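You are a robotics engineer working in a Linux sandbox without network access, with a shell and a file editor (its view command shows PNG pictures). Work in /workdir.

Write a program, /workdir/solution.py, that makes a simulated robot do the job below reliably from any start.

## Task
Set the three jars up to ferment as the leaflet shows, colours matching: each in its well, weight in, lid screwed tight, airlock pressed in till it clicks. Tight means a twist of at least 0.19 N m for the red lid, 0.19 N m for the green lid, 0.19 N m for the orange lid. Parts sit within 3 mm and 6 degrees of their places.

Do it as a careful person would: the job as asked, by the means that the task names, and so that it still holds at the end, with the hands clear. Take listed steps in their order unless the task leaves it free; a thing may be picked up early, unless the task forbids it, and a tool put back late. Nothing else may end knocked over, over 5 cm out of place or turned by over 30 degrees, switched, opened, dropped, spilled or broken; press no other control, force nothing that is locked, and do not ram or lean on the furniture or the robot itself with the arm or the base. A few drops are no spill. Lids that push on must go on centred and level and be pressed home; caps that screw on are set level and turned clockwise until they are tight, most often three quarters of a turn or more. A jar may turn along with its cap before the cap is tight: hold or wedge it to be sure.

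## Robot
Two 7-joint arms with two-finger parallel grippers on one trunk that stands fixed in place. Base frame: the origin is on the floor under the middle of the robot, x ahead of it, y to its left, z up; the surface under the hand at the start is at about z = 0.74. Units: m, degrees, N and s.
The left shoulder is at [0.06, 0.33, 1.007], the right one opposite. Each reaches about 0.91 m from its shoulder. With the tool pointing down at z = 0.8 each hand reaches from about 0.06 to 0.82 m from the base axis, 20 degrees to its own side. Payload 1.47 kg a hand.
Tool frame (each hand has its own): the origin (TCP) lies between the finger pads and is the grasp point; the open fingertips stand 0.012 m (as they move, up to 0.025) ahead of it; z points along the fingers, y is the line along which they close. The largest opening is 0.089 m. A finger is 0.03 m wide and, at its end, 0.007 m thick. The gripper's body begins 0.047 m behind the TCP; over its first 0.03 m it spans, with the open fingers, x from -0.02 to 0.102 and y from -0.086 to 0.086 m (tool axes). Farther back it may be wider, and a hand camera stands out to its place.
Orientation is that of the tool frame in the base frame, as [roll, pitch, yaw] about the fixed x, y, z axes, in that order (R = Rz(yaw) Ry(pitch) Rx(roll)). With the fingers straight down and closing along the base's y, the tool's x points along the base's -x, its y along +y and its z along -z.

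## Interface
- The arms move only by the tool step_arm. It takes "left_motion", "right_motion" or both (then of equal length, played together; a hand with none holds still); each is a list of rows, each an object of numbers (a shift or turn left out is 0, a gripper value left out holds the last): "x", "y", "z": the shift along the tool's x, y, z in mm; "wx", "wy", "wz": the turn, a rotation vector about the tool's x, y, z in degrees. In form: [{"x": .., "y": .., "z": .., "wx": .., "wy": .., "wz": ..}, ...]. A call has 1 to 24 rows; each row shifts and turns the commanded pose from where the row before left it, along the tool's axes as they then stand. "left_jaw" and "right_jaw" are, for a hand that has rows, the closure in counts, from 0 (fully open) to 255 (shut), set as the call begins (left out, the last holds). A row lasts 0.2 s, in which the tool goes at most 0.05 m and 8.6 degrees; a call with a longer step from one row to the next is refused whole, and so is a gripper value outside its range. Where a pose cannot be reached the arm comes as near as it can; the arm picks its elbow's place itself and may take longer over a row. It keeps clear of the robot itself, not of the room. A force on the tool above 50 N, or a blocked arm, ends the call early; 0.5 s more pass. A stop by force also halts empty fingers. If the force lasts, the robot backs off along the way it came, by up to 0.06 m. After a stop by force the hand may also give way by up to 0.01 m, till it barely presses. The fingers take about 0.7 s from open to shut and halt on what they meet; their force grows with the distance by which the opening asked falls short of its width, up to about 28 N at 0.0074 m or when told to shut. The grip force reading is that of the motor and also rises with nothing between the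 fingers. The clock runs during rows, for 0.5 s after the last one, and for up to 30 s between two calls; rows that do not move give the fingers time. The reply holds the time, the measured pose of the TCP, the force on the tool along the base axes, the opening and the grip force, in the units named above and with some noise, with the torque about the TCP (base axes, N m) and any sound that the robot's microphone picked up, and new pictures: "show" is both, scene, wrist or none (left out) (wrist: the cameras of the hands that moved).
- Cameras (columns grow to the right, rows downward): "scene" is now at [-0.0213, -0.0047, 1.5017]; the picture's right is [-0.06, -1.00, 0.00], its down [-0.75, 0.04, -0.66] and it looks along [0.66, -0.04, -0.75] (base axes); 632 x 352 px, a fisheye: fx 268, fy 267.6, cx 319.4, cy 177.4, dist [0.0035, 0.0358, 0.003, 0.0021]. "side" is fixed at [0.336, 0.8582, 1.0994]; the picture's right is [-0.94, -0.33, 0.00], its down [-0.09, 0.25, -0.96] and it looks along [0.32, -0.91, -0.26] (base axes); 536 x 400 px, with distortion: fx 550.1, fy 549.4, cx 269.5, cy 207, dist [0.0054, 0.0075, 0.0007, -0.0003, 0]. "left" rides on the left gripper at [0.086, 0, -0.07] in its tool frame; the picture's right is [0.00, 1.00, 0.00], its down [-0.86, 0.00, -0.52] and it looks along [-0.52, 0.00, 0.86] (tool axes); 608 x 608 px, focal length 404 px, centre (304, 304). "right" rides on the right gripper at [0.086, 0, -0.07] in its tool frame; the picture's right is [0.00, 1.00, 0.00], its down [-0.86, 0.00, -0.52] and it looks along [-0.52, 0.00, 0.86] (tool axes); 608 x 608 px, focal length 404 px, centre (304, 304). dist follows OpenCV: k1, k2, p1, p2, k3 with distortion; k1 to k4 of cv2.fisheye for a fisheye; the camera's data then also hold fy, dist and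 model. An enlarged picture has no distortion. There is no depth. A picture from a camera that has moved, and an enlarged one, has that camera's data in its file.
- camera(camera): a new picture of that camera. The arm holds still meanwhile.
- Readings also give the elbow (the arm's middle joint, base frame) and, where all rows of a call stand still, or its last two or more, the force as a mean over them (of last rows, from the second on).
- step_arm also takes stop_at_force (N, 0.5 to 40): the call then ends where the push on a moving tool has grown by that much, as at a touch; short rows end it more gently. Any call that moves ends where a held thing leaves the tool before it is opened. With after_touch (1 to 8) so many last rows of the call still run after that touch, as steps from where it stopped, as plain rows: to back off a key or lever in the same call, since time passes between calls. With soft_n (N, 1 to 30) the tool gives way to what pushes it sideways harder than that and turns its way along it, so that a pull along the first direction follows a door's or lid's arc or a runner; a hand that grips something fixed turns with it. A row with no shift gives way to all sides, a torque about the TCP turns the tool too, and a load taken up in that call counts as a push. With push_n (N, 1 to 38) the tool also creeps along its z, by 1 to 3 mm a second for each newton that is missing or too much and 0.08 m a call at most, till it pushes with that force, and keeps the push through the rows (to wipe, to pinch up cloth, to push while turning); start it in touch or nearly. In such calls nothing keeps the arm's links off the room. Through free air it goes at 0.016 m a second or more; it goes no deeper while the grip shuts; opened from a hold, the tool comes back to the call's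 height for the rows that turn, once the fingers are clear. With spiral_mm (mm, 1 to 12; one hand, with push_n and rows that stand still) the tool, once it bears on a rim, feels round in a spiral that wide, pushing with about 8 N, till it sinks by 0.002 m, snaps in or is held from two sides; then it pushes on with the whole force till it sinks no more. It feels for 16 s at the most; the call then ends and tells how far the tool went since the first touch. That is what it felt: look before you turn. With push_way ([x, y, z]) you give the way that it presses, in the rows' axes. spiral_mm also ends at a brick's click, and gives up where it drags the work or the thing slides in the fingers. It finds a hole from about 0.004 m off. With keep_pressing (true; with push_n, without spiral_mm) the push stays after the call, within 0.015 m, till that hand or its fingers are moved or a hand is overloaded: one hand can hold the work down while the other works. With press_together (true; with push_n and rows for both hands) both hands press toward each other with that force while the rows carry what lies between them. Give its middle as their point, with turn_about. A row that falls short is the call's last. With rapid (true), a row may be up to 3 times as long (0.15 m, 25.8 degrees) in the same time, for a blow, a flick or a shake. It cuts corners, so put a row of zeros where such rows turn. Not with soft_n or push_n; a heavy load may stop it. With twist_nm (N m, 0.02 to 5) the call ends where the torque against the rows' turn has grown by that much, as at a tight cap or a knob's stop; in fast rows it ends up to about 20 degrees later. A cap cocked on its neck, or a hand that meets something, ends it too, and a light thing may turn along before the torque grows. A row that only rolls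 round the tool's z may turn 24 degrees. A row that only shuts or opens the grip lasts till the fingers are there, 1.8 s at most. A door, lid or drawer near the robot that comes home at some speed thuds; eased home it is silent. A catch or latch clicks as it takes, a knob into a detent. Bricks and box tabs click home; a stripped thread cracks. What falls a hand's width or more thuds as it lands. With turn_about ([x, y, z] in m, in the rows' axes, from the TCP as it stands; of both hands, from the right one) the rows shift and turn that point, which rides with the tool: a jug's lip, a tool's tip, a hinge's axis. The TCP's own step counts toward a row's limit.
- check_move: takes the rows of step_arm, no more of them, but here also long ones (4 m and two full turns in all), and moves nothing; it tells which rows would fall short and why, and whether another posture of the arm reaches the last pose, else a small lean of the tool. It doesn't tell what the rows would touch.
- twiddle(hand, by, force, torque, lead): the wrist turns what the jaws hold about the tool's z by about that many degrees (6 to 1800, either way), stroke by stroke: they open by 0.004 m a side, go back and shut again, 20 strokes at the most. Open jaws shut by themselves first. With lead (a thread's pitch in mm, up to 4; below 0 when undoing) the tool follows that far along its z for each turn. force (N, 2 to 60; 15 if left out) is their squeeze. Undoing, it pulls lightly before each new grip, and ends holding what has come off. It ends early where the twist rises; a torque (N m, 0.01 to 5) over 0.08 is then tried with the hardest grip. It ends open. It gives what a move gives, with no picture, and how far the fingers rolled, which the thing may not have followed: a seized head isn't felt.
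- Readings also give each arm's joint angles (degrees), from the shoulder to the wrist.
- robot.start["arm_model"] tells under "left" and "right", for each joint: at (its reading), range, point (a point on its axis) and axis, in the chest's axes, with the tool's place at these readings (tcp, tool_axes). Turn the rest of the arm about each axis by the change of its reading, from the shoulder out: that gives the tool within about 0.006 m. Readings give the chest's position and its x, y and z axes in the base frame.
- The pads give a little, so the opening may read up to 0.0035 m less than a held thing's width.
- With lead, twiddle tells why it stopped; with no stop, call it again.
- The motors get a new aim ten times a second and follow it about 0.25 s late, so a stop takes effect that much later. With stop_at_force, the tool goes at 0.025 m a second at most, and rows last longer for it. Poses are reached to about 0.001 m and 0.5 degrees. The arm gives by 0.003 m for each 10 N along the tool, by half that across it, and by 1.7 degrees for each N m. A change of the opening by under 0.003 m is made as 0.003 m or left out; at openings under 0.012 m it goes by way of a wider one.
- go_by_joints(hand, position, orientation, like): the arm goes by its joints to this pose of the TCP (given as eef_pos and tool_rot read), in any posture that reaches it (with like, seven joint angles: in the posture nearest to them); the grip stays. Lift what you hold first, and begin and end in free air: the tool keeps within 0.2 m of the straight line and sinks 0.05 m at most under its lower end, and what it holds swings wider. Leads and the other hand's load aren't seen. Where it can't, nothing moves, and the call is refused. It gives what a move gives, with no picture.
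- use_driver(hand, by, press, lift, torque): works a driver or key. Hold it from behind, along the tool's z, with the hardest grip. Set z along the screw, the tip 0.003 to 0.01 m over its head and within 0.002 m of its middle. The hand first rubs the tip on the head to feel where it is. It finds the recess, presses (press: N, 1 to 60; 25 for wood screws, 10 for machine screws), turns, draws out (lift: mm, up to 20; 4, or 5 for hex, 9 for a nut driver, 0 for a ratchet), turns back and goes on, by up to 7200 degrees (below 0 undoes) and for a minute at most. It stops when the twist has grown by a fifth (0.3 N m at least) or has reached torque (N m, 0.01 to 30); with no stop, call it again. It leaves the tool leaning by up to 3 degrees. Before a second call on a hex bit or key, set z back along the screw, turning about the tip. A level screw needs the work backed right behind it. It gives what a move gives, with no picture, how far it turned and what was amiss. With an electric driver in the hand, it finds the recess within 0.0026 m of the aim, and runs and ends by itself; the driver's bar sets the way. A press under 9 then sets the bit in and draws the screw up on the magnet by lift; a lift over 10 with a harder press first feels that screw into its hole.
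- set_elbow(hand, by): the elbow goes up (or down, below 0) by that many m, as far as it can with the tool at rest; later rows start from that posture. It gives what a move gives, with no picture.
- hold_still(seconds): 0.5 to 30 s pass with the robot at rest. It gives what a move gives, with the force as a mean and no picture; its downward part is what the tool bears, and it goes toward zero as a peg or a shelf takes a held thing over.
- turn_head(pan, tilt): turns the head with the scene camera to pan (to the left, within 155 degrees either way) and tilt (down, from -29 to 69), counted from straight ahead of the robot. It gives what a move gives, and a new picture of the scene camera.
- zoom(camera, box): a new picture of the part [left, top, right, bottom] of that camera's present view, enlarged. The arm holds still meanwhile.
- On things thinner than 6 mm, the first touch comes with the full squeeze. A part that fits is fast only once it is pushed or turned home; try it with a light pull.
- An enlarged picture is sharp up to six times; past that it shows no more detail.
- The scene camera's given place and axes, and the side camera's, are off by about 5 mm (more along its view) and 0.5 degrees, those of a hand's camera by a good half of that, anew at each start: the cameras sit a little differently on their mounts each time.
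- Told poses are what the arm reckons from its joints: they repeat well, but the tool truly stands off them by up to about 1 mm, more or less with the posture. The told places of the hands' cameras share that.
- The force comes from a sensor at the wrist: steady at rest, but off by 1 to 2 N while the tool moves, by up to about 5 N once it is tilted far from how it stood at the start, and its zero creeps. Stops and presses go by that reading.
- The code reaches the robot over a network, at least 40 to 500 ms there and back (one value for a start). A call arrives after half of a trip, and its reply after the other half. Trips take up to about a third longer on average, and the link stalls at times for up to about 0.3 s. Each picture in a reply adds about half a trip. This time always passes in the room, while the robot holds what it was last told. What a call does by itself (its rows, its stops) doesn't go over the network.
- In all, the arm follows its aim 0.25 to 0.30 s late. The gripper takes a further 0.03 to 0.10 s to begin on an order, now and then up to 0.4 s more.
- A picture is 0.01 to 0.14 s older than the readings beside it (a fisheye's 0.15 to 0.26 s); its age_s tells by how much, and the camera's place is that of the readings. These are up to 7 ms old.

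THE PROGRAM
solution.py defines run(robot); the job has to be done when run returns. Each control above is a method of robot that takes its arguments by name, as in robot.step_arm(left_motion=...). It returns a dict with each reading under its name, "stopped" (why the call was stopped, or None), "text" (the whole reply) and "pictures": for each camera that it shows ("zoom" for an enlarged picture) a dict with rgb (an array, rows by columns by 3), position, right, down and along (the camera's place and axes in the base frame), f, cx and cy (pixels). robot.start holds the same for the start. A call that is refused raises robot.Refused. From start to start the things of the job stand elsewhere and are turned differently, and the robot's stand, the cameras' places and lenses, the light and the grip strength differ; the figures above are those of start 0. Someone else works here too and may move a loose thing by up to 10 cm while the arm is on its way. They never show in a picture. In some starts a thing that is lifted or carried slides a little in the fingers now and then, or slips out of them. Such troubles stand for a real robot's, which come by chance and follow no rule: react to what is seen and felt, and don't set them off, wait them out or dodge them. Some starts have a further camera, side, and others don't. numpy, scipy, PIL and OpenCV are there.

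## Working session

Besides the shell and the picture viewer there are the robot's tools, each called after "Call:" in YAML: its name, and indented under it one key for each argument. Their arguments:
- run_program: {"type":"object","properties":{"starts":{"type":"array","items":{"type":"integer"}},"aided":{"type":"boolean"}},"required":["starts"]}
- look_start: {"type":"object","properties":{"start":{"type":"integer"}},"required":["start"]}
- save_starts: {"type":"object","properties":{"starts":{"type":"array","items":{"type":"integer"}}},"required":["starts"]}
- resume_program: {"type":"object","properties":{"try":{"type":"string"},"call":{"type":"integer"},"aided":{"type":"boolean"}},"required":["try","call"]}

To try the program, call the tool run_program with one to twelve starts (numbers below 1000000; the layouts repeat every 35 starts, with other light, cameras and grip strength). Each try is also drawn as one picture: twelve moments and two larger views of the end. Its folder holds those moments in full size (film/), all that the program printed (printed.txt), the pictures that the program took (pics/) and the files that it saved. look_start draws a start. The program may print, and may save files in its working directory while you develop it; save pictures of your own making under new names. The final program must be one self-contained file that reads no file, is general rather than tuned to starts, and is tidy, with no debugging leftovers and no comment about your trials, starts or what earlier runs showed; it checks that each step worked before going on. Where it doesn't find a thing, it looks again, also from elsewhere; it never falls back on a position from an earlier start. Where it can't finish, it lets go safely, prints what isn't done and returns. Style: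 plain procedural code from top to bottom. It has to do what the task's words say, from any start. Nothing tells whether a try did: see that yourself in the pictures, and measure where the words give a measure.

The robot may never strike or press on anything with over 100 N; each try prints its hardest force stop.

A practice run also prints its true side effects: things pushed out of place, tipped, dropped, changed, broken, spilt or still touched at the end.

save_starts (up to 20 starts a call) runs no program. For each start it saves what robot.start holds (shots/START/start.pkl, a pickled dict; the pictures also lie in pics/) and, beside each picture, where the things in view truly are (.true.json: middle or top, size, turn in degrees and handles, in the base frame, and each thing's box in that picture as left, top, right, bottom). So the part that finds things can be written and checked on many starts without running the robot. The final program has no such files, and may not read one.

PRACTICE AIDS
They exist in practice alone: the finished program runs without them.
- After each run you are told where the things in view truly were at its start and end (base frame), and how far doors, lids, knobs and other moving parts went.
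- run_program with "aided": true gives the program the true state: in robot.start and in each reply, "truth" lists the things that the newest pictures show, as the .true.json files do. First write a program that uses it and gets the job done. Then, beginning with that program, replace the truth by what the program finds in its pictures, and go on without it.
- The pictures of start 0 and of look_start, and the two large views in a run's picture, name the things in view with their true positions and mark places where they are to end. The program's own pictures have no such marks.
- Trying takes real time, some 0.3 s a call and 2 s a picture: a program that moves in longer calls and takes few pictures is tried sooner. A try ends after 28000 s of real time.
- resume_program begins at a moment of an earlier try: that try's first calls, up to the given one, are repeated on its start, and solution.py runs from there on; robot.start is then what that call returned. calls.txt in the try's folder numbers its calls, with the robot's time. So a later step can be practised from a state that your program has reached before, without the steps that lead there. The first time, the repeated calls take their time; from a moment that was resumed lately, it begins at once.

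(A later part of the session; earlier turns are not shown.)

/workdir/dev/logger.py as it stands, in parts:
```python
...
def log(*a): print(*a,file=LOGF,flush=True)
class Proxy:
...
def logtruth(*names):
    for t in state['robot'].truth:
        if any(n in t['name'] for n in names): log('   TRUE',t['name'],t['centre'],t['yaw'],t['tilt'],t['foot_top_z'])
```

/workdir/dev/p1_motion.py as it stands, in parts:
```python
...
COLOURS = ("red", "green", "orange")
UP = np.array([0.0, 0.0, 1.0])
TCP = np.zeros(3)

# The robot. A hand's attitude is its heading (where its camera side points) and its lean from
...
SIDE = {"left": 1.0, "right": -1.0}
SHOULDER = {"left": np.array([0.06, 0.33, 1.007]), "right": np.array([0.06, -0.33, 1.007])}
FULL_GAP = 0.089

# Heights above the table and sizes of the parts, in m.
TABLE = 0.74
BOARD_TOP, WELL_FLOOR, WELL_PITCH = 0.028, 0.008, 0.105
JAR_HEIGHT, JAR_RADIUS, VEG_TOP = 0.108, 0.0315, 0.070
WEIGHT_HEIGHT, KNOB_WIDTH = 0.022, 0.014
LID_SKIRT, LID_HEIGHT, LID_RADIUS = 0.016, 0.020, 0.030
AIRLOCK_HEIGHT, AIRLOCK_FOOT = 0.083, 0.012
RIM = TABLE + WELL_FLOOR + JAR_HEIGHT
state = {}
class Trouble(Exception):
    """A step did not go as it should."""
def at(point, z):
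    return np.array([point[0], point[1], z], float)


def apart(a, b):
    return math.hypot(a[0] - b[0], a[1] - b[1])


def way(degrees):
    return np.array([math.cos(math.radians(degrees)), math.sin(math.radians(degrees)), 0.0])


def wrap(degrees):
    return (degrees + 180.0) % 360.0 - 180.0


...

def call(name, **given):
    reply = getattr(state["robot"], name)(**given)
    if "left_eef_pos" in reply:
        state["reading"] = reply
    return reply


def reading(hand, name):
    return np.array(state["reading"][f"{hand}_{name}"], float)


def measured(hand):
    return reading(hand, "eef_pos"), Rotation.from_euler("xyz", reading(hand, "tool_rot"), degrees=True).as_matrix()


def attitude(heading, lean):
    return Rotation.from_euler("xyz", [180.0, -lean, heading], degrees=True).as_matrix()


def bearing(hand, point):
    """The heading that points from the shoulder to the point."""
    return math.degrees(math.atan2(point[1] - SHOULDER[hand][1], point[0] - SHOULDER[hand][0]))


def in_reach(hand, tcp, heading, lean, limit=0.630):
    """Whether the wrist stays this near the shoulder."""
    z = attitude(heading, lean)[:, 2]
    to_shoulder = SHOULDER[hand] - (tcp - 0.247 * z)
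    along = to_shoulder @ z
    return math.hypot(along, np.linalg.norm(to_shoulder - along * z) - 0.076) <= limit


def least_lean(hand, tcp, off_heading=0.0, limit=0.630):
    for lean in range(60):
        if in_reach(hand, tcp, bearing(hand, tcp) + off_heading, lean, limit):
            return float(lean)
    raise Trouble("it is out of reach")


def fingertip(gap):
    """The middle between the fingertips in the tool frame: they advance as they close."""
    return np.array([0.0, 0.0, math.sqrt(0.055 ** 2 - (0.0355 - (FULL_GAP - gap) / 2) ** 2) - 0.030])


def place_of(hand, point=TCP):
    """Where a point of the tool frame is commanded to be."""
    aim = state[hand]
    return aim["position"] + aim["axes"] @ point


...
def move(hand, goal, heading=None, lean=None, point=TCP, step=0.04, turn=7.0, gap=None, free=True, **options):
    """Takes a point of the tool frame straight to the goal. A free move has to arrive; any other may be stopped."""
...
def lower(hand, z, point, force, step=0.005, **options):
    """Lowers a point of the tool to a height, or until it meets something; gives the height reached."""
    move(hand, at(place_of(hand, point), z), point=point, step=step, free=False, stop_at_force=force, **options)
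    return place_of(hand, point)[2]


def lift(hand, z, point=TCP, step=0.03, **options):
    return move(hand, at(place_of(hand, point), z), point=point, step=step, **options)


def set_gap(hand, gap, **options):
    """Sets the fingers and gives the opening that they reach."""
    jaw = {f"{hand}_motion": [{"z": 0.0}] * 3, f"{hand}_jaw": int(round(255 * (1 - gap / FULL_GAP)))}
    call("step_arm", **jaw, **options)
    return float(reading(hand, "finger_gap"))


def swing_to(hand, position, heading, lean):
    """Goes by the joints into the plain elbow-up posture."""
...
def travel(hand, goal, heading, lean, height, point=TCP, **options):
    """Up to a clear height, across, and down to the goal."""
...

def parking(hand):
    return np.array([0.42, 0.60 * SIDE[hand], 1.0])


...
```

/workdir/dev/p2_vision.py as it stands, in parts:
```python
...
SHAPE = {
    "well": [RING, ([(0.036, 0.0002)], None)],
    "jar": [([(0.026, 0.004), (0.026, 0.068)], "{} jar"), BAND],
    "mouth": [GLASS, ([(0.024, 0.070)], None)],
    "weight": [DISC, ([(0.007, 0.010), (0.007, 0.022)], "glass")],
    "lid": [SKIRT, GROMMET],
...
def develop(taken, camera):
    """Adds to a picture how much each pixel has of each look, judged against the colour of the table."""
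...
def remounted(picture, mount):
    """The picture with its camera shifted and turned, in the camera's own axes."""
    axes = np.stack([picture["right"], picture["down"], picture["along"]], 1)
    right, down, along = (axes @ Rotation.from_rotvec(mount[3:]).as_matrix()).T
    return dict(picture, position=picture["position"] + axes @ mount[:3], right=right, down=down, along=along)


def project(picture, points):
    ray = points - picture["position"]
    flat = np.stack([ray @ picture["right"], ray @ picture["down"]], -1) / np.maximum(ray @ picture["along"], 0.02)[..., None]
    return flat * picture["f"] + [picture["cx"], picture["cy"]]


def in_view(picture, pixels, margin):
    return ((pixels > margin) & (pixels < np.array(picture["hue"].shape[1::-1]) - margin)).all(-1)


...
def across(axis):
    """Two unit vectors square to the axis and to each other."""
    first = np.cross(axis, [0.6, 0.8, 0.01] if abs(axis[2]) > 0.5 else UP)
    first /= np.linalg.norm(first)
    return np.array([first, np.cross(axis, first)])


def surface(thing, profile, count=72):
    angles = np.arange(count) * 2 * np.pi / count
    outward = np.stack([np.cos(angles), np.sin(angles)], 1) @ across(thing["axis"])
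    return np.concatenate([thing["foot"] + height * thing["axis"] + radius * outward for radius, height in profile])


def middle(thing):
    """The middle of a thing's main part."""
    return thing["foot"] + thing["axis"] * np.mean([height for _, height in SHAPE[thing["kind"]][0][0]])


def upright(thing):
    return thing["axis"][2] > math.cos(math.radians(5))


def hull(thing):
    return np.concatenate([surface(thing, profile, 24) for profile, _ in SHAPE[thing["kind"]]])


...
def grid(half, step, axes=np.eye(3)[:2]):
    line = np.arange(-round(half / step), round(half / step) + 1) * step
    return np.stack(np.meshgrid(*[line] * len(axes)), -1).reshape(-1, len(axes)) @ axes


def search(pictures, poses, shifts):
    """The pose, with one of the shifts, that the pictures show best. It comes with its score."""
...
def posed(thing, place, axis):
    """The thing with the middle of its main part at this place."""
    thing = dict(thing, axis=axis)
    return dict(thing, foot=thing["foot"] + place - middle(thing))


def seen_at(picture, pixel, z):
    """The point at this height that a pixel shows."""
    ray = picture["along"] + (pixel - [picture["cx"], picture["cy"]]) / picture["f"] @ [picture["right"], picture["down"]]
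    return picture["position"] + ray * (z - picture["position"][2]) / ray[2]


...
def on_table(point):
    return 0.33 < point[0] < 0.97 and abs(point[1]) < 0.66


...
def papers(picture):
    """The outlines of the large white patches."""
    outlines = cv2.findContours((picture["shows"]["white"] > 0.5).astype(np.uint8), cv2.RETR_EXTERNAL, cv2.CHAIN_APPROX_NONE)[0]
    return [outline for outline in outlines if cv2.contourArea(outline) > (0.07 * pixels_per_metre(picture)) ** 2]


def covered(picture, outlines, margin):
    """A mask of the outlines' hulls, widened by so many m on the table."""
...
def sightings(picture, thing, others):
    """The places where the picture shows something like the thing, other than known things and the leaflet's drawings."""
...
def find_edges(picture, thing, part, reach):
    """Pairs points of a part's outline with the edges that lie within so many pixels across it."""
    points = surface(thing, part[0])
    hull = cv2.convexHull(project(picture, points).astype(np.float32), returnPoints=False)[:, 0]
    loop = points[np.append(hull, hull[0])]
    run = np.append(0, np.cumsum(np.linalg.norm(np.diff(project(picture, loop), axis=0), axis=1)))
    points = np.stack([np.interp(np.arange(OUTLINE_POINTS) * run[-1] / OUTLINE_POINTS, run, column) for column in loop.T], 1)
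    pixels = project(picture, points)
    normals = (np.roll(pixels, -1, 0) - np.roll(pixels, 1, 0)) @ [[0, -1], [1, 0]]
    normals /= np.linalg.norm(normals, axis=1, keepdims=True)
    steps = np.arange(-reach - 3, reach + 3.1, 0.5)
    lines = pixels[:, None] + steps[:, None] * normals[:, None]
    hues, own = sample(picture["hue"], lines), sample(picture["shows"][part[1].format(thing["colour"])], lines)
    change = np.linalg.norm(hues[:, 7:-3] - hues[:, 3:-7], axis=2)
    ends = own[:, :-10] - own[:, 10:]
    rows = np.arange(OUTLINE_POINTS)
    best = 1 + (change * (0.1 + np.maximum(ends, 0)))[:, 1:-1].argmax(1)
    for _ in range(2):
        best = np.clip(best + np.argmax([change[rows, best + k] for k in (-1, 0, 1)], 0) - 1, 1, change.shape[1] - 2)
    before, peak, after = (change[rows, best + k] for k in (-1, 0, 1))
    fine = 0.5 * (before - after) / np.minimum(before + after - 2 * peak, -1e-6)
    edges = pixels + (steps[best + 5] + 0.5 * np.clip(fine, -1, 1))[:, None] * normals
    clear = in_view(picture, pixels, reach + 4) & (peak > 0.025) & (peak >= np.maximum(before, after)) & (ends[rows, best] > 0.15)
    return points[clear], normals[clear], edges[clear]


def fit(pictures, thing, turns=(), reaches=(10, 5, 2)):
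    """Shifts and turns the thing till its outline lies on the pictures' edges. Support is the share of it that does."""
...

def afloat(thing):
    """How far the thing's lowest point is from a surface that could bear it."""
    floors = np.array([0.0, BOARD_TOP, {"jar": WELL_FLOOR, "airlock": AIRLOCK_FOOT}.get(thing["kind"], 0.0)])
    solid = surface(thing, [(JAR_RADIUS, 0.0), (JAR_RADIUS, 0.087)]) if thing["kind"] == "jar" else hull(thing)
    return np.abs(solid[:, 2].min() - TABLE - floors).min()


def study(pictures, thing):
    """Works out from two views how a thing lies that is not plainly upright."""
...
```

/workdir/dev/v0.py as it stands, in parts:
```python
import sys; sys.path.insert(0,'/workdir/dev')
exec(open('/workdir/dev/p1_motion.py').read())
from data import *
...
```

```bash
cd /workdir/dev; python3 - <<'E'
s=open('p1_motion.py').read()
s=s[:s.index("\n\ndef parking(hand):")]+"\n"
s=s.replace('''def call(name, **given):
    reply = getattr(state["robot"], name)(**given)
''','''def call(name, **given):
    try:
        reply = getattr(state["robot"], name)(**given)
    except state["robot"].Refused as refusal:
        raise Trouble(f"{name} was refused: {refusal}")
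''')
s=s.replace('''TCP = np.zeros(3)
''','').replace('''FULL_GAP = 0.089
''','''OTHER = {"left": "right", "right": "left"}
TCP, CAMERA = np.zeros(3), np.array([0.086, 0.0, -0.07])
FULL_GAP = 0.089
''')
s=s.replace('''def bearing(hand, point):''','''def righting_lean(axis):
    """The lean at which this direction of the tool frame points up."""
    return math.degrees(math.atan2(axis[0], -axis[2]))


def bearing(hand, point):''')
open('p1_motion.py','w').write(s.rstrip('\n')+'\n')
s=open('p2_vision.py').read()
s=s.replace('''def hull(thing):
    return np.concatenate([surface(thing, profile, 24) for profile, _ in SHAPE[thing["kind"]]])
''','''def rings(thing):
    """The thing's outer shape as (radius, height) pairs."""
    if thing["kind"] == "jar":
        return [(JAR_RADIUS, 0.0), (JAR_RADIUS, 0.044), (JAR_RADIUS, 0.087), (0.027, JAR_HEIGHT)]
    return [ring for profile, _ in SHAPE[thing["kind"]] for ring in profile]


def hull(thing):
    return surface(thing, rings(thing), 16)
''')
s=s.replace('''    solid = surface(thing, [(JAR_RADIUS, 0.0), (JAR_RADIUS, 0.087)]) if thing["kind"] == "jar" else hull(thing)
    return np.abs(solid[:, 2].min() - TABLE - floors).min()
''','''    return np.abs(hull(thing)[:, 2].min() - TABLE - floors).min()
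''')
s=s.replace('''    hull = cv2.convexHull(project(picture, points).astype(np.float32), returnPoints=False)[:, 0]
    loop = points[np.append(hull, hull[0])]''','''    corners = cv2.convexHull(project(picture, points).astype(np.float32), returnPoints=False)[:, 0]
    loop = points[np.append(corners, corners[0])]''')
s=s.replace('''def afloat(thing):''','''def refind(picture, thing, spread, turns=()):
    """The thing as the picture shows it, within so many m of where it is thought to be."""
    return fit([picture], search([picture], [thing], grid(spread, 0.001)), turns)


def levelled(picture, thing, z):
    """The thing moved along the line of sight till its foot is at this height."""
    place = seen_at(picture, project(picture, middle(thing)), middle(thing)[2] + z - thing["foot"][2])
    return posed(thing, place, thing["axis"])


def afloat(thing):''')
s=s.replace("return 0.33 < point[0] < 0.97 and abs(point[1]) < 0.66","return 0.33 < point[0] < 0.95 and abs(point[1]) < 0.66")
open('p2_vision.py','w').write(s)
E
cat > p3_finding.py <<'E'


# --------------------------------------------------------------------------------------- finding

HEAD_TILES = ([145, 110, 335, 255], [305, 110, 495, 255])
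# The support from which a fit is believed.
SURE = {"well": 0.55, "mouth": 0.6, "jar": 0.27, "weight": 0.4, "lid": 0.4, "airlock": 0.4}


def new_thing(kind, colour):
    return {"kind": kind, "colour": colour, "foot": np.zeros(3), "axis": UP, "lost": True, "placed": False,
            "missed": [], "tried": []}


def known(but=None):
    return [thing for thing in state["things"].values() if not thing["lost"] and thing is not but]


def well_of(thing):
    return state["wells"][thing["colour"]]["foot"]


def ceiling():
    """The height at which the TCP of an empty hand passes over everything."""
    return max([RIM + 0.008] + [hull(thing)[:, 2].max() for thing in known(state["held"])]) + 0.042


def parking(hand):
    return np.array([0.42, 0.60 * SIDE[hand], 1.0])


def park(hand):
    if np.linalg.norm(place_of(hand) - parking(hand)) > 0.02:
        travel(hand, parking(hand), bearing(hand, parking(hand)), 0.0, ceiling(), step=0.045)


def go_over(hand, tcp, heading, lean, **options):
    """Takes an empty hand over everything to a place, with the other hand out of the way."""
    park(OTHER[hand])
    state["hand"] = hand
    travel(hand, tcp, heading, lean, ceiling(), **options)


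def photograph(hand):
    return remounted(develop(call("camera", camera=hand)["pictures"][hand], hand), state["mount"][hand])


def look_at(hand, place, aside=0.0):
    """A picture of a place and of a good 0.1 m around it."""
    heading = bearing(hand, place)
    tcp = at(SHOULDER[hand], ceiling()) + min(apart(SHOULDER[hand], place), 0.78) * way(heading) + aside * way(heading + 90)
    go_over(hand, tcp, bearing(hand, tcp), max(15.0, least_lean(hand, tcp)), gap=FULL_GAP)
    return photograph(hand)


def overlook(hand, place):
    """A picture from straight above a place."""
    camera, heading = at(place, ceiling() + 0.088), bearing(hand, place)
    lean = max(12.0, least_lean(hand, camera - attitude(heading, 12.0) @ CAMERA))
    go_over(hand, camera - attitude(heading, lean) @ CAMERA, heading, lean)
    return photograph(hand)


def outlooks():
    """Sets of pictures that cover the table, each from other places: from the head, then from the hands."""
    for pan in (0, 30, -30):
        for hand in SIDE:
            park(hand)
        call("turn_head", pan=pan, tilt=48)
        tiles = [develop(call("zoom", camera="scene", box=box)["pictures"]["zoom"], "scene") for box in HEAD_TILES]
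        yield [dict(tile, position=tile["position"] + state["head shift"]) for tile in tiles]
    for hand in SIDE:
        yield [look_at(hand, (x, y * SIDE[hand])) for x, y in ((0.5, 0.45), (0.78, 0.45), (0.78, 0.12), (0.5, 0.12))]


def credit(pose):
    """A sighting's score, less where it was sought in vain before, and for a jar on the board, whose wood is alike."""
    misses = sum(apart(middle(pose), place) < 0.04 for place in pose["missed"])
    on_board = pose["kind"] == "jar" and any(apart(middle(pose), well["foot"]) < 0.08 for well in state["wells"].values())
    return pose["score"] * 0.6 ** misses * (0.7 if on_board else 1.0)


def notice(pictures, thing, within=math.inf, least=0.3):
    """Takes the best sighting, within so many m of where the thing was, for its pose. Tells whether there is one."""
    found = [pose for picture in pictures for pose in sightings(picture, thing, known(thing))
             if credit(pose) > least and apart(middle(pose), middle(thing)) < within]
    if found:
        thing.update(max(found, key=credit), lost=False)
    return bool(found)


def leaflet_discs(picture):
    """Upright cylinders that hold the leaflet, which leans back from its lower edge."""
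    mask = covered(picture, papers(picture), 0.0)
    edge = [seen_at(picture, np.array([column, np.flatnonzero(mask[:, column])[-1]]), TABLE)
            for column in np.flatnonzero(mask.any(0))[::20]]
    return [(x + back, y, 0.02, TABLE + 1.4 * back) for x, y, _ in edge if x > 0.78 for back in (0.03, 0.07, 0.11, 0.15)]


def survey():
    """Finds the wells, then the parts, the plainest kinds first so that they are not taken for others."""
    wells = state["wells"].values()
    for number, pictures in enumerate(outlooks()):
        if number == 0:
            state["fixtures"] = [disc for picture in pictures for disc in leaflet_discs(picture)]
        for thing in [*wells, *state["things"].values()]:
            if thing["lost"]:
                notice(pictures, thing)
        if not any(thing["lost"] for thing in [*wells, *state["things"].values()]):
            break
    if any(well["lost"] for well in wells):
        raise Trouble("the wells are nowhere to be seen")
    weights = sorted((state["things"]["weight", colour] for colour in COLOURS), key=lambda weight: apart(weight["foot"], SHOULDER["right"]))
    for weight, colour in zip(weights, COLOURS[::-1]):
        state["things"]["weight", colour] = dict(weight, colour=colour)


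def calibrate(hand):
    """Works out from several views of the wells' rings where they are and how the hand's camera sits on its mount."""
    wells = [state["wells"][colour] for colour in COLOURS]
    centre = at(wells[1]["foot"], 0.97) + [-0.075, 0.03 * SIDE[hand], 0.0]
    seen = []
    for aside, turn, lean in ((0.12, 0, 15), (0, -120, 0), (0, 0, 0), (0, 120, 0)):
        go_over(hand, centre + [0.0, aside * SIDE[hand], 0.0], bearing(hand, centre) + turn, lean, turn=8.4)
        picture = photograph(hand)
        found = [refind(picture, well, 0.035) for well in wells]
        seen += [(picture, k, project(picture, ring["foot"])) for k, ring in enumerate(found) if ring["support"] > SURE["well"]]
    if len(seen) < 6:
        raise Trouble("the wells are not seen well enough")

    def centres(guess):
        return [at(guess[6:], TABLE + BOARD_TOP) + k * WELL_PITCH * way(guess[8]) for k in (-1, 0, 1)]

    def misses(guess):
        return np.concatenate([project(remounted(picture, guess[:6]), centres(guess)[k]) - pixel for picture, k, pixel in seen])

    x, y, _ = wells[2]["foot"] - wells[0]["foot"]
    first = [0, 0, 0, 0, 0, 0, *wells[1]["foot"][:2], math.degrees(math.atan2(y, x))]
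    solved = least_squares(misses, first, x_scale=[0.001] * 3 + [0.005] * 3 + [0.001, 0.001, 1], loss="soft_l1", f_scale=0.5).x
    state["mount"][hand] = solved[:6]
    shift = centres(solved)[1] - wells[1]["foot"]
    state["head shift"] = state["head shift"] + shift
    state["fixtures"] = [(x + shift[0], y + shift[1], radius, top) for x, y, radius, top in state["fixtures"]]
    for thing in known():
        thing["foot"] = thing["foot"] + shift
    for well, place in zip(wells, centres(solved)):
        well["foot"] = place


def keep_track(picture, but):
    """Brings the places of the other loose things in the picture up to date."""
    for thing in known(but):
        if not thing["placed"] and in_view(picture, project(picture, middle(thing)), 40):
            pose = search([picture], [thing], grid(0.02, 0.001))
            if pose["score"] > 0.45:
                thing.update(pose)
            else:
                notice([picture], thing, 0.13, 0.5)


def locate(hand, thing):
    """Looks at the thing from near by, from two more sides unless it plainly stands upright. Tells whether it is there."""
    picture = look_at(hand, middle(thing))
    if notice([picture], thing, 0.16):
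        keep_track(picture, thing)
        pose = fit([picture], thing)
        if upright(thing) and pose["support"] > 1.25 * SURE[thing["kind"]] and abs(pose["foot"][2] - thing["foot"][2]) < 0.008:
            thing.update(levelled(picture, pose, thing["foot"][2]))
            return True
        pose = study([look_at(hand, middle(thing), aside) for aside in (0.05, -0.05)], thing)
        if pose["score"] > 0.35:
            thing.update(pose)
            return True
    thing["missed"].append(middle(thing))
    thing["lost"] = True
    return False


def find(thing):
    """Looks for the thing where it was last, and then all over the table."""
    if not thing["lost"] and locate(taker(thing), thing):
        return
    for pictures in outlooks():
        for _ in range(2):
            if notice(pictures, thing) and locate(taker(thing), thing):
                return
    raise Trouble("it is nowhere to be seen")
E
cat > p4_handling.py <<'E'


# -------------------------------------------------------------------------------------- handling

# How a part is taken, standing and fallen: the point of the tool that goes onto its axis, that
# point's height above its foot, its width there, and the opening on the way in.
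STANDING = {
    "jar": (TCP, 0.078, 0.0625, FULL_GAP),
    "weight": (fingertip(KNOB_WIDTH), 0.0165, KNOB_WIDTH, 0.036),
    "lid": (fingertip(0.060) - [0.006, 0.0, 0.0], 0.0, 0.060, 0.080),
    "airlock": (TCP, 0.073, 0.0325, 0.055),
}
FALLEN = {
    "jar": (TCP, 0.060, 0.0625, FULL_GAP),
    "weight": (TCP, 0.010, 0.041, 0.062),
    "lid": (TCP, 0.012, 0.060, 0.080),
    "airlock": (TCP, 0.055, 0.028, 0.050),
}
# How the hand stands when it places a part: the TCP's height above the jar, the heading off the
# bearing, the least lean, and how much more lean than is needed will still do.
PLACING = {"jar": (0.90, 0, 15, 30), "weight": (0.912, 0, 0, 3), "lid": (0.90, 45, 0, 15), "airlock": (0.965, 0, 20, 72)}
# Steps ahead and to the side by which a part feels for its seat.
FEELERS = ((0, 0), (1, 0), (-1, 0), (0, 1), (0, -1), (2, 0), (-2, 0), (1, 1), (-1, -1), (1, -1), (-1, 1))


def worker(thing):
    """The hand that places this part."""
    if thing["kind"] == "weight":
        return min(SIDE, key=lambda hand: apart(SHOULDER[hand], well_of(thing)))
    return "left" if thing["kind"] == "jar" else "right"


def needed_lean(thing):
    z, off_heading, least, _ = PLACING[thing["kind"]]
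    return max(least, least_lean(worker(thing), at(well_of(thing), z), off_heading, 0.638))


def obstacles(but):
    """Upright cylinders that hold everything but this thing, as rows of x, y, radius and top."""
    first, centre, last = (state["wells"][colour]["foot"] for colour in COLOURS)
    along = (last - first) / np.linalg.norm(last - first)
    board = [centre + s * along + t * np.cross(along, UP) for s in np.linspace(-0.14, 0.14, 8) for t in (-0.025, 0.025)]
    discs = state["fixtures"] + [(x, y, 0.04, z) for x, y, z in board]
    for thing in known(but):
        for radius, height in rings(thing):
            x, y, z = thing["foot"] + height * thing["axis"]
            discs.append((x, y, radius, z + radius * math.hypot(*thing["axis"][:2])))
    return np.array(discs)


def fingers(gap):
    """Points on the fingers, in the tool frame."""
    levels = ((fingertip(gap)[2], 0.007), (0.0, 0.015), (-0.025, 0.03))
    return np.array([(x, side * (gap / 2 + out), z) for z, thickness in levels for x in (-0.015, 0.015)
                     for side in (-1, 1) for out in (0.0, thickness)])


def whole_hand(gap):
    """Points on the fingers, the gripper's body, its camera and the wrist, in the tool frame."""
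    body = itertools.product((-0.02, 0.02), np.linspace(-0.086, 0.086, 9), (-0.047, -0.077))
    camera = itertools.product(np.linspace(0.04, 0.102, 4), (-0.025, 0.0, 0.025), (-0.047, -0.09))
    wrist = itertools.product((-0.05, 0.0), (-0.05, 0.0, 0.05), np.linspace(-0.11, -0.29, 7))
    return np.concatenate([fingers(gap), [*body, *camera, *wrist]])


def clearance(points, discs):
    beside = np.linalg.norm(points[:, None, :2] - discs[:, :2], axis=2) - discs[:, 2]
    return np.maximum(beside, points[:, None, 2] - discs[:, 3]).min()


def best_grip(thing):
    """The grip with room around it that is fit to place the part, or else to put it down better; None if there is none."""
    standing = thing["axis"][2] > 0.7
    point, height, width, opening = (STANDING if standing else FALLEN)[thing["kind"]]
    lowest, need, hover = hull(thing)[:, 2].min(), needed_lean(thing), ceiling()
    discs = obstacles(thing)
    discs = discs[discs[:, 3] > lowest + 0.003]
    toward = math.degrees(math.atan2(thing["axis"][1], thing["axis"][0]))
    leans = need + np.arange(0, 36, 5) if standing else np.arange(-20, 31, 10)
    grips = []
    for hand, turn, lean in itertools.product(SIDE, range(0, 360, 15), leans):
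        off_heading = wrap(toward + turn - bearing(hand, middle(thing)))
        heading = bearing(hand, middle(thing)) + off_heading
        axes = attitude(heading, lean)
        tcp = thing["foot"] + height * thing["axis"] - axes @ point
        tcp[2] = max(tcp[2], lowest + 0.003 - (fingers(width) @ axes[2]).min())
        askew = abs(thing["axis"] @ axes[:, 1])
        if abs(off_heading) > 155 or askew > 0.15 or not in_reach(hand, at(tcp, hover), heading, lean, 0.638):
            continue
        spare = righting_lean(thing["axis"] @ axes) - need
        direct = hand == worker(thing) and -4 < spare <= PLACING[thing["kind"]][3] and (standing or thing["kind"] == "airlock")
        cost = 100 * (not direct) + abs(off_heading) / 10 + abs(spare) / 3 + 50 * askew + 60 * (spare + need < -20)
        cost += 5000 * max(0.0, 0.02 - clearance(tcp + whole_hand(opening) @ axes.T, discs))
        cost += 30 * sum(other == hand and abs(wrap(before - heading)) < 20 for other, before in thing["tried"])
        grips.append({"hand": hand, "tcp": tcp, "heading": heading, "lean": float(lean), "width": width, "opening": opening,
                      "direct": direct, "cost": cost})
    return min(grips, key=lambda grip: grip["cost"], default=None)


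def taker(thing):
    grip = best_grip(thing)
    return grip["hand"] if grip else min(SIDE, key=lambda hand: apart(SHOULDER[hand], thing["foot"]))


def pick(thing, grip):
    """Closes the hand on the thing, after a last look from just above it."""
    hand, above = grip["hand"], min(ceiling(), hull(thing)[:, 2].max() + 0.04)
    thing["tried"].append((hand, grip["heading"]))
    go_over(hand, at(grip["tcp"], ceiling()), grip["heading"], grip["lean"], gap=grip["opening"])
    if lower(hand, above, TCP, 6, step=0.01) > above + 0.003:
        raise Trouble("something is in the hand's way")
    picture = photograph(hand)
    pose = refind(picture, thing, 0.012)
    if pose["score"] < 0.3:
        raise Trouble("it is no longer there")
    pose = levelled(picture, pose, thing["foot"][2]) if pose["support"] > SURE[thing["kind"]] else thing
    tcp = grip["tcp"] + pose["foot"] - thing["foot"]
    thing["foot"] = pose["foot"]
    move(hand, at(tcp, above))
    if lower(hand, tcp[2], TCP, 6) > tcp[2] + 0.003:
        raise Trouble("the fingers met something")
    if abs(set_gap(hand, 0.0) - grip["width"]) > 0.005:
        thing["missed"].append(middle(thing))
        raise Trouble("the fingers did not close on it")
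    position, axes = measured(hand)
    axis = thing["axis"] @ axes * [1, 0, 1]
    thing.update(grip=grip, tried=[], held=((thing["foot"] - position) @ axes * [1, 0, 1], axis / np.linalg.norm(axis)))
    state["held"] = thing


def as_held(hand, thing):
    """The held thing in the base frame."""
    position, axes = measured(hand)
    return dict(thing, foot=position + axes @ thing["held"][0], axis=axes @ thing["held"][1])


def still_held(hand, thing):
    return reading(hand, "finger_gap") > thing["grip"]["width"] - 0.007


def inspect(hand, thing):
    """Looks whether the held thing has slid. Gives its foot in the tool frame and the lean that makes it upright."""
    picture = photograph(hand)
    if not still_held(hand, thing):
        raise Trouble("it slipped out of the fingers")
    position, axes = measured(hand)
    expected, found = as_held(hand, thing), []
    for slide in [0 * UP] + [length * direction for length in np.arange(0.003, 0.019, 0.003) for direction in (-UP, axes[:, 2])]:
        for turns in ([], [axes[:, 1]]):
            pose = fit([picture], dict(expected, foot=expected["foot"] + slide), turns, (8, 4, 2))
            slid = np.linalg.norm(middle(pose) - middle(expected)) > 0.002
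            found.append((pose["support"] - 0.04 * slid - 0.06 * len(turns) * (not slid), pose))
    merit, pose = max(found, key=lambda pair: pair[0])
    if merit > SURE[thing["kind"]]:
        thing["held"] = (pose["foot"] - position) @ axes, pose["axis"] @ axes
    return thing["held"][0], righting_lean(thing["held"][1])


def load_points(thing):
    """Points on the hand and on the thing that it holds, in the tool's axes and counted from the thing's foot."""
    foot, axis = thing["held"]
    return np.concatenate([whole_hand(thing["grip"]["width"]) - foot, hull(dict(thing, foot=np.zeros(3), axis=axis))])


def carry(hand, thing, goal, heading, lean):
    """Takes the held thing's foot over the goal, low over the table and round what stands on it."""
    foot, aim = thing["held"][0], state[hand]
    start, discs = place_of(hand, foot), obstacles(thing)
    attitudes = np.linspace((aim["heading"], aim["lean"]), (heading, lean), 4)
    offsets = np.concatenate([load_points(thing) @ attitude(*angles).T for angles in attitudes])
    low = TABLE + 0.05 - offsets[:, 2].min()
    needed = discs[:, 3] + 0.01 + 0.1 * rings(thing)[-1][1] * (thing["kind"] == "jar") - offsets[:, None, 2]
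    point, disc = np.nonzero(needed > low)
    spots, radii, needed = discs[disc, :2] - offsets[point, :2], discs[disc, 2] + 0.015, needed[point, disc]

    def safe_height(here, there):
        line = (there - here)[:2]
        share = np.clip((spots - here[:2]) @ line / (line @ line + 1e-9), 0.0, 1.0)
        return needed[np.linalg.norm(spots - here[:2] - share[:, None] * line, axis=1) < radii].max(initial=low)

    routes = []
    for via in [goal, *(np.array([x, y, 0.0]) for x in np.arange(0.46, 0.81, 0.035) for y in np.arange(-0.49, 0.5, 0.035))]:
        first = safe_height(start, via)
        second = max(first, safe_height(via, goal))
        if via is goal or in_reach(hand, at(via, second) - attitude(heading, lean) @ foot, heading, lean):
            cost = apart(start, via) * (1 + 25 * (first - low)) + apart(via, goal) * (1.05 + 25 * (second - low))
            routes.append((cost, via, first, second))
    _, via, first, second = min(routes, key=lambda route: route[0])
    lift(hand, max(first, start[2]), foot, step=0.01)
    foot, _ = inspect(hand, thing)
    travel(hand, at(via, first), heading, lean, first, foot, step=0.03)
    if via is not goal:
        travel(hand, at(goal, second), heading, lean, second, foot, step=0.03)


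def release(hand, gap):
    """Opens the fingers and takes the hand up and clear."""
    thing, state["held"] = state["held"], None
    if thing:
        thing.update(as_held(hand, thing))
    set_gap(hand, gap)
    lift(hand, max(ceiling(), place_of(hand)[2]), step=0.02)


def put_down(hand, thing):
    """Puts the held thing on a free spot that its worker reaches, as nearly upright as the hand can turn it."""
    foot, lean = thing["held"][0], righting_lean(thing["held"][1])
    turnable = lean > -20 and thing["kind"] != "airlock"
    lean = min(lean, 75.0) if turnable else thing["grip"]["lean"]
    off_heading = 0.0 if abs(righting_lean(thing["held"][1])) < 45 else -80.0 * SIDE[hand]
    discs, points, here, spots = obstacles(thing), load_points(thing), place_of(hand, foot), []
    for x, y in itertools.product(np.arange(0.46, 0.63, 0.02), np.arange(-0.4, 0.41, 0.02)):
        heading = bearing(hand, (x, y)) + off_heading
        offsets = points @ attitude(heading, lean).T
        spot, hover = np.array([x, y, TABLE - offsets[:, 2].min()]), np.array([x, y, ceiling()])
        if in_reach(hand, hover, heading, lean, 0.62) and in_reach(worker(thing), hover, bearing(worker(thing), spot), 0.0, 0.62):
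            spots.append((min(clearance(spot + offsets, discs[discs[:, 3] > TABLE]), 0.05) - 0.03 * apart(spot, here), spot, heading))
    if not spots:
        raise Trouble("there is no free spot for it")
    _, spot, heading = max(spots, key=lambda entry: entry[0])
    carry(hand, thing, spot, heading, lean)
    lower(hand, spot[2] - 0.004, thing["held"][0], 3)
    release(hand, thing["grip"]["opening"])


def fetch(thing, there=False):
    """Gets the thing into its worker's hand, by way of the table where it needs a new grip. There: it was just seen."""
    for _ in range(4):
        if not there:
            find(thing)
        grip, there = best_grip(thing), False
        if not grip:
            raise Trouble("it is out of reach")
        pick(thing, grip)
        if grip["direct"]:
            return grip["hand"]
        put_down(grip["hand"], thing)
    raise Trouble("there is no good grip on it")


def seat(hand, thing, place, above, home, spacing, force=3.0):
    """Brings the held thing over its place and lowers it till its foot is home, feeling round where it stops too high."""
    heading = bearing(hand, place) + PLACING[thing["kind"]][1]
    carry(hand, thing, place, heading, righting_lean(thing["held"][1]))
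    for number, (ahead, aside) in enumerate(FEELERS):
        if number in (0, 1, 5):
            foot, lean = inspect(hand, thing)
        spot = place + spacing * (ahead * way(heading) + aside * way(heading + 90))
        move(hand, at(spot, max(above, place_of(hand, foot)[2])), lean=lean, point=foot)
        if lower(hand, home[0], foot, force, step=0.003) < home[1]:
            return foot
        lift(hand, above, foot, step=0.01)
    raise Trouble("it does not go into its place")


def recover():
    """Puts down what the working hand still holds, and takes the hand clear."""
    hand, thing = state["hand"], state["held"]
    if thing and set_gap(hand, 0.0) and still_held(hand, thing):
        try:
            put_down(hand, thing)
        except Trouble as trouble:
            print(f"It could not be put on a free spot: {trouble}.")
    thing = state["held"]
    if thing and still_held(hand, thing):
        lower(hand, TABLE, thing["held"][0], 3)
    elif thing:
        thing.update(foot=at(place_of(hand), TABLE), axis=UP)
        state["held"] = None
    release(hand, min(FULL_GAP, float(reading(hand, "finger_gap")) + 0.006))
E
cat > p5_steps.py <<'E'


# ------------------------------------------------------------------------------------- the steps

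# Each step is a look, which tells whether the part is as it should be, and the work that gets it there.
ATTEMPTS = 8
# The twist that a lid is given, in N m: well over the 0.19 that it needs.
TWIST = 0.27
LID_DOWN = RIM - 0.012


def jar_of(thing):
    return state["things"]["jar", thing["colour"]]


def sight_jar(picture, jar):
    """Tells whether the open jar stands in its well, and notes just where."""
    mouth = refind(picture, dict(jar, kind="mouth", foot=at(well_of(jar), TABLE + WELL_FLOOR), axis=UP), 0.012)
    if mouth["score"] < 0.4 or mouth["support"] < SURE["mouth"] or abs(mouth["foot"][2] - TABLE - WELL_FLOOR) > 0.005:
        return False
    jar.update(foot=levelled(picture, mouth, TABLE + WELL_FLOOR)["foot"], axis=UP, lost=False)
    return True


def jar_is_set(jar):
    picture = overlook(worker(jar), well_of(jar))
    if sight_jar(picture, jar):
        return True
    ring = refind(picture, state["wells"][jar["colour"]], 0.012)
    if ring["support"] > 0.8:
        state["wells"][jar["colour"]].update(levelled(picture, ring, TABLE + BOARD_TOP))
    return False


def set_jar(jar):
    hand, floor = fetch(jar), TABLE + WELL_FLOOR
    seat(hand, jar, well_of(jar), TABLE + BOARD_TOP + 0.008, (floor - 0.004, floor + 0.012), 0.002, 4.0)
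    release(hand, FULL_GAP)


def weight_is_in(weight):
    jar = jar_of(weight)
    picture = overlook(worker(weight), jar["foot"])
    if not sight_jar(picture, jar):
        raise Trouble("its jar is not seen in its well")
    pose = refind(picture, dict(weight, foot=jar["foot"] + VEG_TOP * UP, axis=UP), 0.008)
    weight["there"] = pose["score"] > 0.65 and pose["support"] > SURE["weight"]
    if weight["there"]:
        weight.update(foot=levelled(picture, pose, jar["foot"][2] + VEG_TOP)["foot"], axis=UP, lost=False)
    return weight["there"] and apart(weight["foot"], jar["foot"]) < 0.002


def knob_depth(lean):
    """The lowest height of the TCP at which the fingers can open inside a jar's mouth."""
    return RIM + 0.0045 + 0.015 * math.sin(math.radians(lean))


def centre_weight(hand, weight, jar):
    """Shifts a weight inside its jar, by closing the fingers on its knob along the way that it has to go."""
    off = weight["foot"] - jar["foot"]
    radial, lean = bearing(hand, jar["foot"]), needed_lean(weight)
    heading = radial + (math.degrees(math.atan2(off[1], off[0])) - radial) % 180 - 90
    tip, depth = fingertip(KNOB_WIDTH), knob_depth(lean)
    centre = jar["foot"] - attitude(heading, lean) @ tip
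    go_over(hand, at(centre + 0.5 * off, ceiling()), heading, lean, gap=0.019)
    if lower(hand, depth, TCP, 3, step=0.003) > depth + 0.003:
        raise Trouble("the fingers met something")
    set_gap(hand, 0.0)
    move(hand, at(centre, depth), free=False)
    release(hand, 0.019)


def put_weight_in(weight):
    jar = jar_of(weight)
    if weight["there"]:
        return centre_weight(worker(weight), weight, jar)
    hand = fetch(weight)
    foot, axis = weight["held"]
    home = max(jar["foot"][2] + VEG_TOP + 0.0005, knob_depth(righting_lean(axis)) + foot @ axis)
    seat(hand, weight, jar["foot"], RIM + 0.006, (home, home + 0.005), 0.001)
    release(hand, 0.019)


def sight_lid(picture, lid):
    """Tells whether the lid is on its jar, and notes how it sits."""
    poses = [dict(lid, foot=at(jar_of(lid)["foot"], z), axis=UP) for z in (LID_DOWN, LID_DOWN + 0.006, RIM)]
    pose = search([picture], poses, grid(0.025, 0.001))
    if pose["score"] < 0.55:
        return False
    lid.update(fit([picture], pose, across(UP)), lost=False)
    return lid["support"] > SURE["lid"]


def lid_is_tight(lid):
    jar = jar_of(lid)
    picture = overlook(worker(lid), jar["foot"])
    lid["there"] = sight_lid(picture, lid)
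    if not lid["there"] and not sight_jar(picture, jar):
        raise Trouble("its jar is not seen in its well")
    return lid["there"] and lid.get("twisted", False) and lid["foot"][2] < LID_DOWN + 0.003 and upright(lid)


def regrip(hand, point, place, heading):
    """Lets go of the lid and takes it anew at this heading. Gives the force and twist that are read with no load."""
    set_gap(hand, 0.074)
    move(hand, place, heading, point=point, turn=8.4)
    call("hold_still", seconds=0.8)
    zero = load(hand, point)
    if abs(set_gap(hand, 0.0) - 2 * LID_RADIUS) > 0.004:
        raise Trouble("the fingers did not close on it")
    return zero


def load(hand, point):
    """The upward force on the tool and the twist about the upright line through a point of it."""
    force = reading(hand, "contact_force")
    torque = reading(hand, "wrist_torque") - np.cross(measured(hand)[1] @ point, force)
    return np.array([force[2], torque[2]])


def tighten(hand, point, place):
    """Presses the jar into its well, so that it holds, and turns the lid on in small steps. Tells whether it got tight."""
    zero = regrip(hand, point, place, bearing(hand, place) + 25)
    depth, twists = 0.009, []
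    move(hand, place - depth * UP, point=point, step=0.003, free=False)
    push = load(hand, point)[0] - zero[0]
    for _ in range(16):
        depth = min(depth + (15.0 - push) / 2000, 0.018)
        move(hand, place - depth * UP, state[hand]["heading"] - 3.5, point=point, turn=2.0, free=False)
        push, twist = load(hand, point) - zero
        twists.append(twist)
        if len(twists) > 1 and min(twists[-2:]) >= TWIST:
            break
    move(hand, place, state[hand]["heading"] + 0.5, point=point, step=0.003, free=False)
    return min(twists[-2:]) >= TWIST or np.median(twists[-7:]) >= TWIST - 0.03


def screw_on(hand, lid, place):
    """Turns the lid clockwise in strokes, pressing lightly, until it stops and can be tightened."""
    point, radial = STANDING["lid"][0], bearing(hand, place)
    for _ in range(12):
        regrip(hand, point, place, radial + 45)
        move(hand, place - 0.0035 * UP, point=point, step=0.002, free=False)
        stopped = move(hand, place - 0.0045 * UP, radial - 45, point=point, free=False, twist_nm=0.1)["stopped"]
        move(hand, place, point=point, free=False)
        if stopped and tighten(hand, point, place):
            lid["twisted"] = True
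            return
    raise Trouble("it does not get tight")


def screw_lid_on(lid):
    hand, jar = worker(lid), jar_of(lid)
    lid["twisted"] = False
    if lid["there"] and upright(lid) and lid["foot"][2] < RIM - 0.004:
        place, lean = lid["foot"], needed_lean(lid)
        heading = bearing(hand, place) + 45
        go_over(hand, at(place - attitude(heading, lean) @ STANDING["lid"][0], ceiling()), heading, lean, gap=0.074)
        if lower(hand, LID_DOWN, STANDING["lid"][0], 6) > LID_DOWN + 0.003:
            raise Trouble("the fingers met something")
    else:
        fetch(lid, lid["there"])
        place = place_of(hand, seat(hand, lid, jar["foot"], RIM + 0.005, (LID_DOWN + 0.001, RIM - 0.0035), 0.0012))
        lid.update(as_held(hand, lid))
        state["held"] = None
    screw_on(hand, lid, at(place, LID_DOWN))
    release(hand, 0.080)


def airlock_is_home(airlock):
    lid = state["things"]["lid", airlock["colour"]]
    picture = overlook(worker(airlock), lid["foot"])
    poses = [dict(airlock, foot=lid["foot"] + rise * UP, axis=UP) for rise in (0.004, 0.010)]
    pose = fit([picture], search([picture], poses, grid(0.008, 0.001)))
    airlock["there"] = pose["support"] > SURE["airlock"] and abs(pose["foot"][2] - lid["foot"][2] - 0.008) < 0.012
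    if airlock["there"]:
        airlock.update(pose, lost=False)
    elif sight_lid(picture, lid):
        lid.update(levelled(picture, lid, LID_DOWN))
    else:
        raise Trouble("its lid is not seen on the jar")
    return airlock["there"] and airlock.get("clicked", False)


def press_till_click(hand, most):
    """Presses straight down in small steps, up to so many N. Tells whether it clicked."""
    call("hold_still", seconds=0.5)
    zero, start = reading(hand, "contact_force")[2], place_of(hand)
    for depth in np.arange(0.002, 0.045, 0.002):
        heard = move(hand, start - depth * UP, step=0.001, free=False)["text"].partition("heard:")[2]
        clicked = "snap" in heard or "click" in heard
        if clicked or reading(hand, "contact_force")[2] - zero > most:
            break
    move(hand, at(place_of(hand), measured(hand)[0][2]), step=0.004, free=False)
    return clicked


def press_airlock_in(airlock):
    hand, lid = worker(airlock), state["things"]["lid", airlock["colour"]]
    if airlock["there"]:
        heading, lean = bearing(hand, lid["foot"]), least_lean(hand, at(lid["foot"], ceiling()))
        corner, cap = fingertip(0.0) - [0.015 * min(1.0, lean / 3), 0.0, 0.0], airlock["foot"] + AIRLOCK_HEIGHT * UP
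        go_over(hand, at(cap - attitude(heading, lean) @ corner, ceiling()), heading, lean, gap=0.0)
        lower(hand, cap[2] - 0.008, corner, 3, step=0.002)
        airlock["clicked"] = press_till_click(hand, 42.0)
        return release(hand, 0.0)
    fetch(airlock)
    seat(hand, airlock, lid["foot"], LID_DOWN + LID_HEIGHT + 0.005, (LID_DOWN + 0.007, LID_DOWN + 0.012), 0.0015, 7.0)
    airlock["clicked"] = press_till_click(hand, 22.0)
    release(hand, airlock["grip"]["opening"])


STEPS = (
    ("jar", ("orange", "green", "red"), jar_is_set, set_jar, "is not in its well"),
    ("weight", ("red", "green", "orange"), weight_is_in, put_weight_in, "is not in its jar"),
    ("lid", ("red", "green", "orange"), lid_is_tight, screw_lid_on, "is not screwed tight"),
    ("airlock", ("red", "green", "orange"), airlock_is_home, press_airlock_in, "is not pressed in"),
)


def complete(thing, is_done, work):
    """Looks and works in turn until the part is as it should be."""
    for attempt in range(ATTEMPTS + 1):
        try:
            if is_done(thing):
                thing["placed"] = True
                return
            if attempt < ATTEMPTS:
                work(thing)
        except Trouble as trouble:
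            print(f"The {thing['colour']} {thing['kind']}: {trouble}.")
            recover()
    raise Trouble(f"the {thing['colour']} {thing['kind']} could not be placed")


def run(robot):
    state.update(robot=robot, reading=robot.start, hand="left", held=None, table={}, fixtures=[])
    state["head shift"], state["mount"] = np.zeros(3), {hand: np.zeros(6) for hand in SIDE}
    state["wells"] = {colour: new_thing("well", colour) for colour in COLOURS}
    state["things"] = {(kind, colour): new_thing(kind, colour)
                       for kind in ("lid", "airlock", "weight", "jar") for colour in COLOURS[::-1]}
    try:
        for hand in ("right", "left"):
            swing_to(hand, parking(hand), bearing(hand, parking(hand)), 0.0)
        survey()
        for hand in ("right", "left"):
            calibrate(hand)
        stand = [thing["foot"] for thing in known() if thing["kind"] == "airlock"]
        state["fixtures"] += [(x, y, 0.045, TABLE + BOARD_TOP) for x, y, _ in stand]
        for kind, colours, is_done, work, _ in STEPS:
            for colour in colours:
                complete(state["things"][kind, colour], is_done, work)
    except Trouble as trouble:
        print(f"Stopping: {trouble}.")
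    for hand in SIDE:
        try:
            park(hand)
        except Trouble as trouble:
            print(f"The {hand} hand could not be parked: {trouble}.")
    left = [f"the {colour} {kind} {fault}" for kind, colours, _, _, fault in STEPS for colour in colours
            if not state["things"][kind, colour]["placed"]]
    print("Not done: " + "; ".join(left) + "." if left else "All three jars are set up.")
E
```

```text
(no output)
```

```bash
cd /workdir; ls runs/012_start1/pics | head -12; cat runs/012_start1/pics/$(ls runs/012_start1/pics | grep json | sed -n 8p) | head -c 600; echo; head -12 runs/012_start1/calls.txt | cut -c1-150; du -sh runs; df -h /workdir | tail -1
cat > dev/tail.py <<'E'


JN={'red':'beet jar','green':'bean jar','orange':'carrot jar'}
import copy, time
def tstr(thing):
    T=state['robot'].truth
    if not T: return ''
    k=thing['kind']; name={'jar':JN[thing['colour']],'mouth':JN[thing['colour']],'weight':'glass weight'}.get(k) or f"{thing['colour']} {k}"
    c=sorted([t for t in T if t['name']==name],key=lambda t:apart(t['centre'],thing['foot']))
    if not c: return 'TRUE unseen'
    H={'jar':0.108,'mouth':0.108,'weight':0.022,'lid':0.020,'airlock':0.083}[k]
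    return f"err {np.round((thing['foot']+thing['axis']*H/2-c[0]['centre'])*1000,1)} true tilt {c[0]['tilt']} z {c[0]['foot_top_z'][0]}"
def dstr(t):
    return f"{t['colour']} {t['kind']} {np.round(t['foot'],4)} tilt {math.degrees(math.acos(min(1,t['axis'][2]))):.1f} sc {t.get('score',0):.2f} sup {t.get('support',0):.2f} "+(tstr(t) if t['kind']!='well' else '')
def hook(name,after=None,before=None):
    f=globals()[name]
    def g(*a,**k):
        if before: before(*a,**k)
        r=f(*a,**k)
        if after: after(r,*a,**k)
        return r
    globals()[name]=g
def keep(r,hand):
    PICS.append(dict(n=state['robot'].n,hand=hand,mount=state['mount'][hand].copy(),table=state['table'][hand],truth=state['robot'].truth,things=copy.deepcopy(state['things']),wells=copy.deepcopy(state['wells']),reading={k:v for k,v in state['reading'].items() if k.startswith(hand)}))
    log('  PIC',state['robot'].n,hand)
hook('photograph',keep)
hook('survey',lambda r:[log('# survey',dstr(t),'LOST'*t['lost']) for t in [*state['wells'].values(),*state['things'].values()]])
hook('calibrate',lambda r,h:(log('# mount',h,np.round(state['mount'][h]*1000,1),'shift',state['head shift'],[w['foot'] for w in state['wells'].values()]),logtruth('board') if state['robot'].truth else 0))
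hook('locate',lambda r,h,t:log('# locate',h,r,dstr(t)))
hook('study',lambda r,p,t:log('# study',dstr(r),r['axis']))
hook('pick',lambda r,t,g:log('# picked',dstr(t)),lambda t,g:log('# grip',t['colour'],t['kind'],g['hand'],'off %.0f lean %.0f cost %.0f'%(g['heading']-bearing(g['hand'],g['tcp']),g['lean'],g['cost']),'direct' if g['direct'] else 'RELAY'))
_fit=fit; SUP=[]
def fit(*a,**k):
    r=_fit(*a,**k); SUP.append(r['support']); return r
hook('inspect',lambda r,h,t:log('# inspect',np.round(r[0]*1000,1),'lean %.1f best %.2f'%(r[1],max(SUP)),tstr(as_held(h,t))),lambda h,t:SUP.clear())
hook('put_down',lambda r,h,t:log('# put down',dstr(t)))
hook('recover',None,lambda:log('# RECOVER'))
hook('tighten',lambda r,*a:log('# tighten',r,np.round(TW[1:],2).T.tolist(),'zero',np.round(TW[0],2)),lambda *a:TW.clear())
TW=[]
hook('load',lambda r,*a:TW.append(r))
hook('press_till_click',lambda r,*a:log('# click',r))
hook('refind',lambda r,p,t,*a:log('  refind',dstr(r)) if t['kind']!='well' else 0)
def _look(f):
    def g(t):
        r=f(t); log('# LOOK',f.__name__,r,dstr(t) if r or t.get('there') else t['colour']); return r
    return g
STEPS=tuple((k,c,_look(a),b,e) for k,c,a,b,e in STEPS)
_print=print
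def print(*a):
    _print(*a); log('# PRINT',*a)
_run=run
def run(robot):
    t0=time.time()
    try: _run(Proxy(robot))
    finally:
        pickle.dump(PICS,open('pics.pkl','wb')); _print('calls',state['robot'].n,'t',state['reading']['t'],'real %.0f cpu %.0f'%(time.time()-t0,time.process_time()))
E
cat > dev/build.sh <<'E'
#!/bin/bash
cd /workdir/dev
cat p1_motion.py p2_vision.py p3_finding.py p4_handling.py p5_steps.py > final.py
if [ "$1" = final ]; then cp final.py ../solution.py; else cat final.py logger.py tail.py $@ > ../solution.py; fi
python3 -m py_compile ../solution.py && wc -l ../solution.py
E
chmod +x dev/build.sh; dev/build.sh; python3 -m pyflakes dev/final.py 2>&1 | head
```

```text
000_left.json
000_left.png
000_right.json
000_right.png
000_scene.json
000_scene.png
000_side.json
000_side.png
004_scene.json
004_scene.png
005_zoom.json
005_zoom.png
{"position": [-0.0209, 0.0001, 1.5021], "right": [0.0008, -1.0, 0.0], "down": [-0.7443, -0.0006, -0.6679], "along": [0.6679, 0.0005, -0.7443], "f": 810.2, "cx": 97.6, "cy": 306.1, "age_s": 0.194}
1 3.5 s go_by_joints
2 7.1 s go_by_joints
3 8.2 s turn_head
4 8.3 s zoom
5 8.5 s zoom
6 8.6 s zoom
7 11.7 s step_arm
8 11.8 s camera
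9 15.4 s step_arm
10 15.5 s camera
11 19.2 s step_arm
12 19.3 s camera
1.6G	runs
/dev/vda        252G  3.0G   79G   4% /
1317 ../solution.py
python3.13: No module named pyflakes
```

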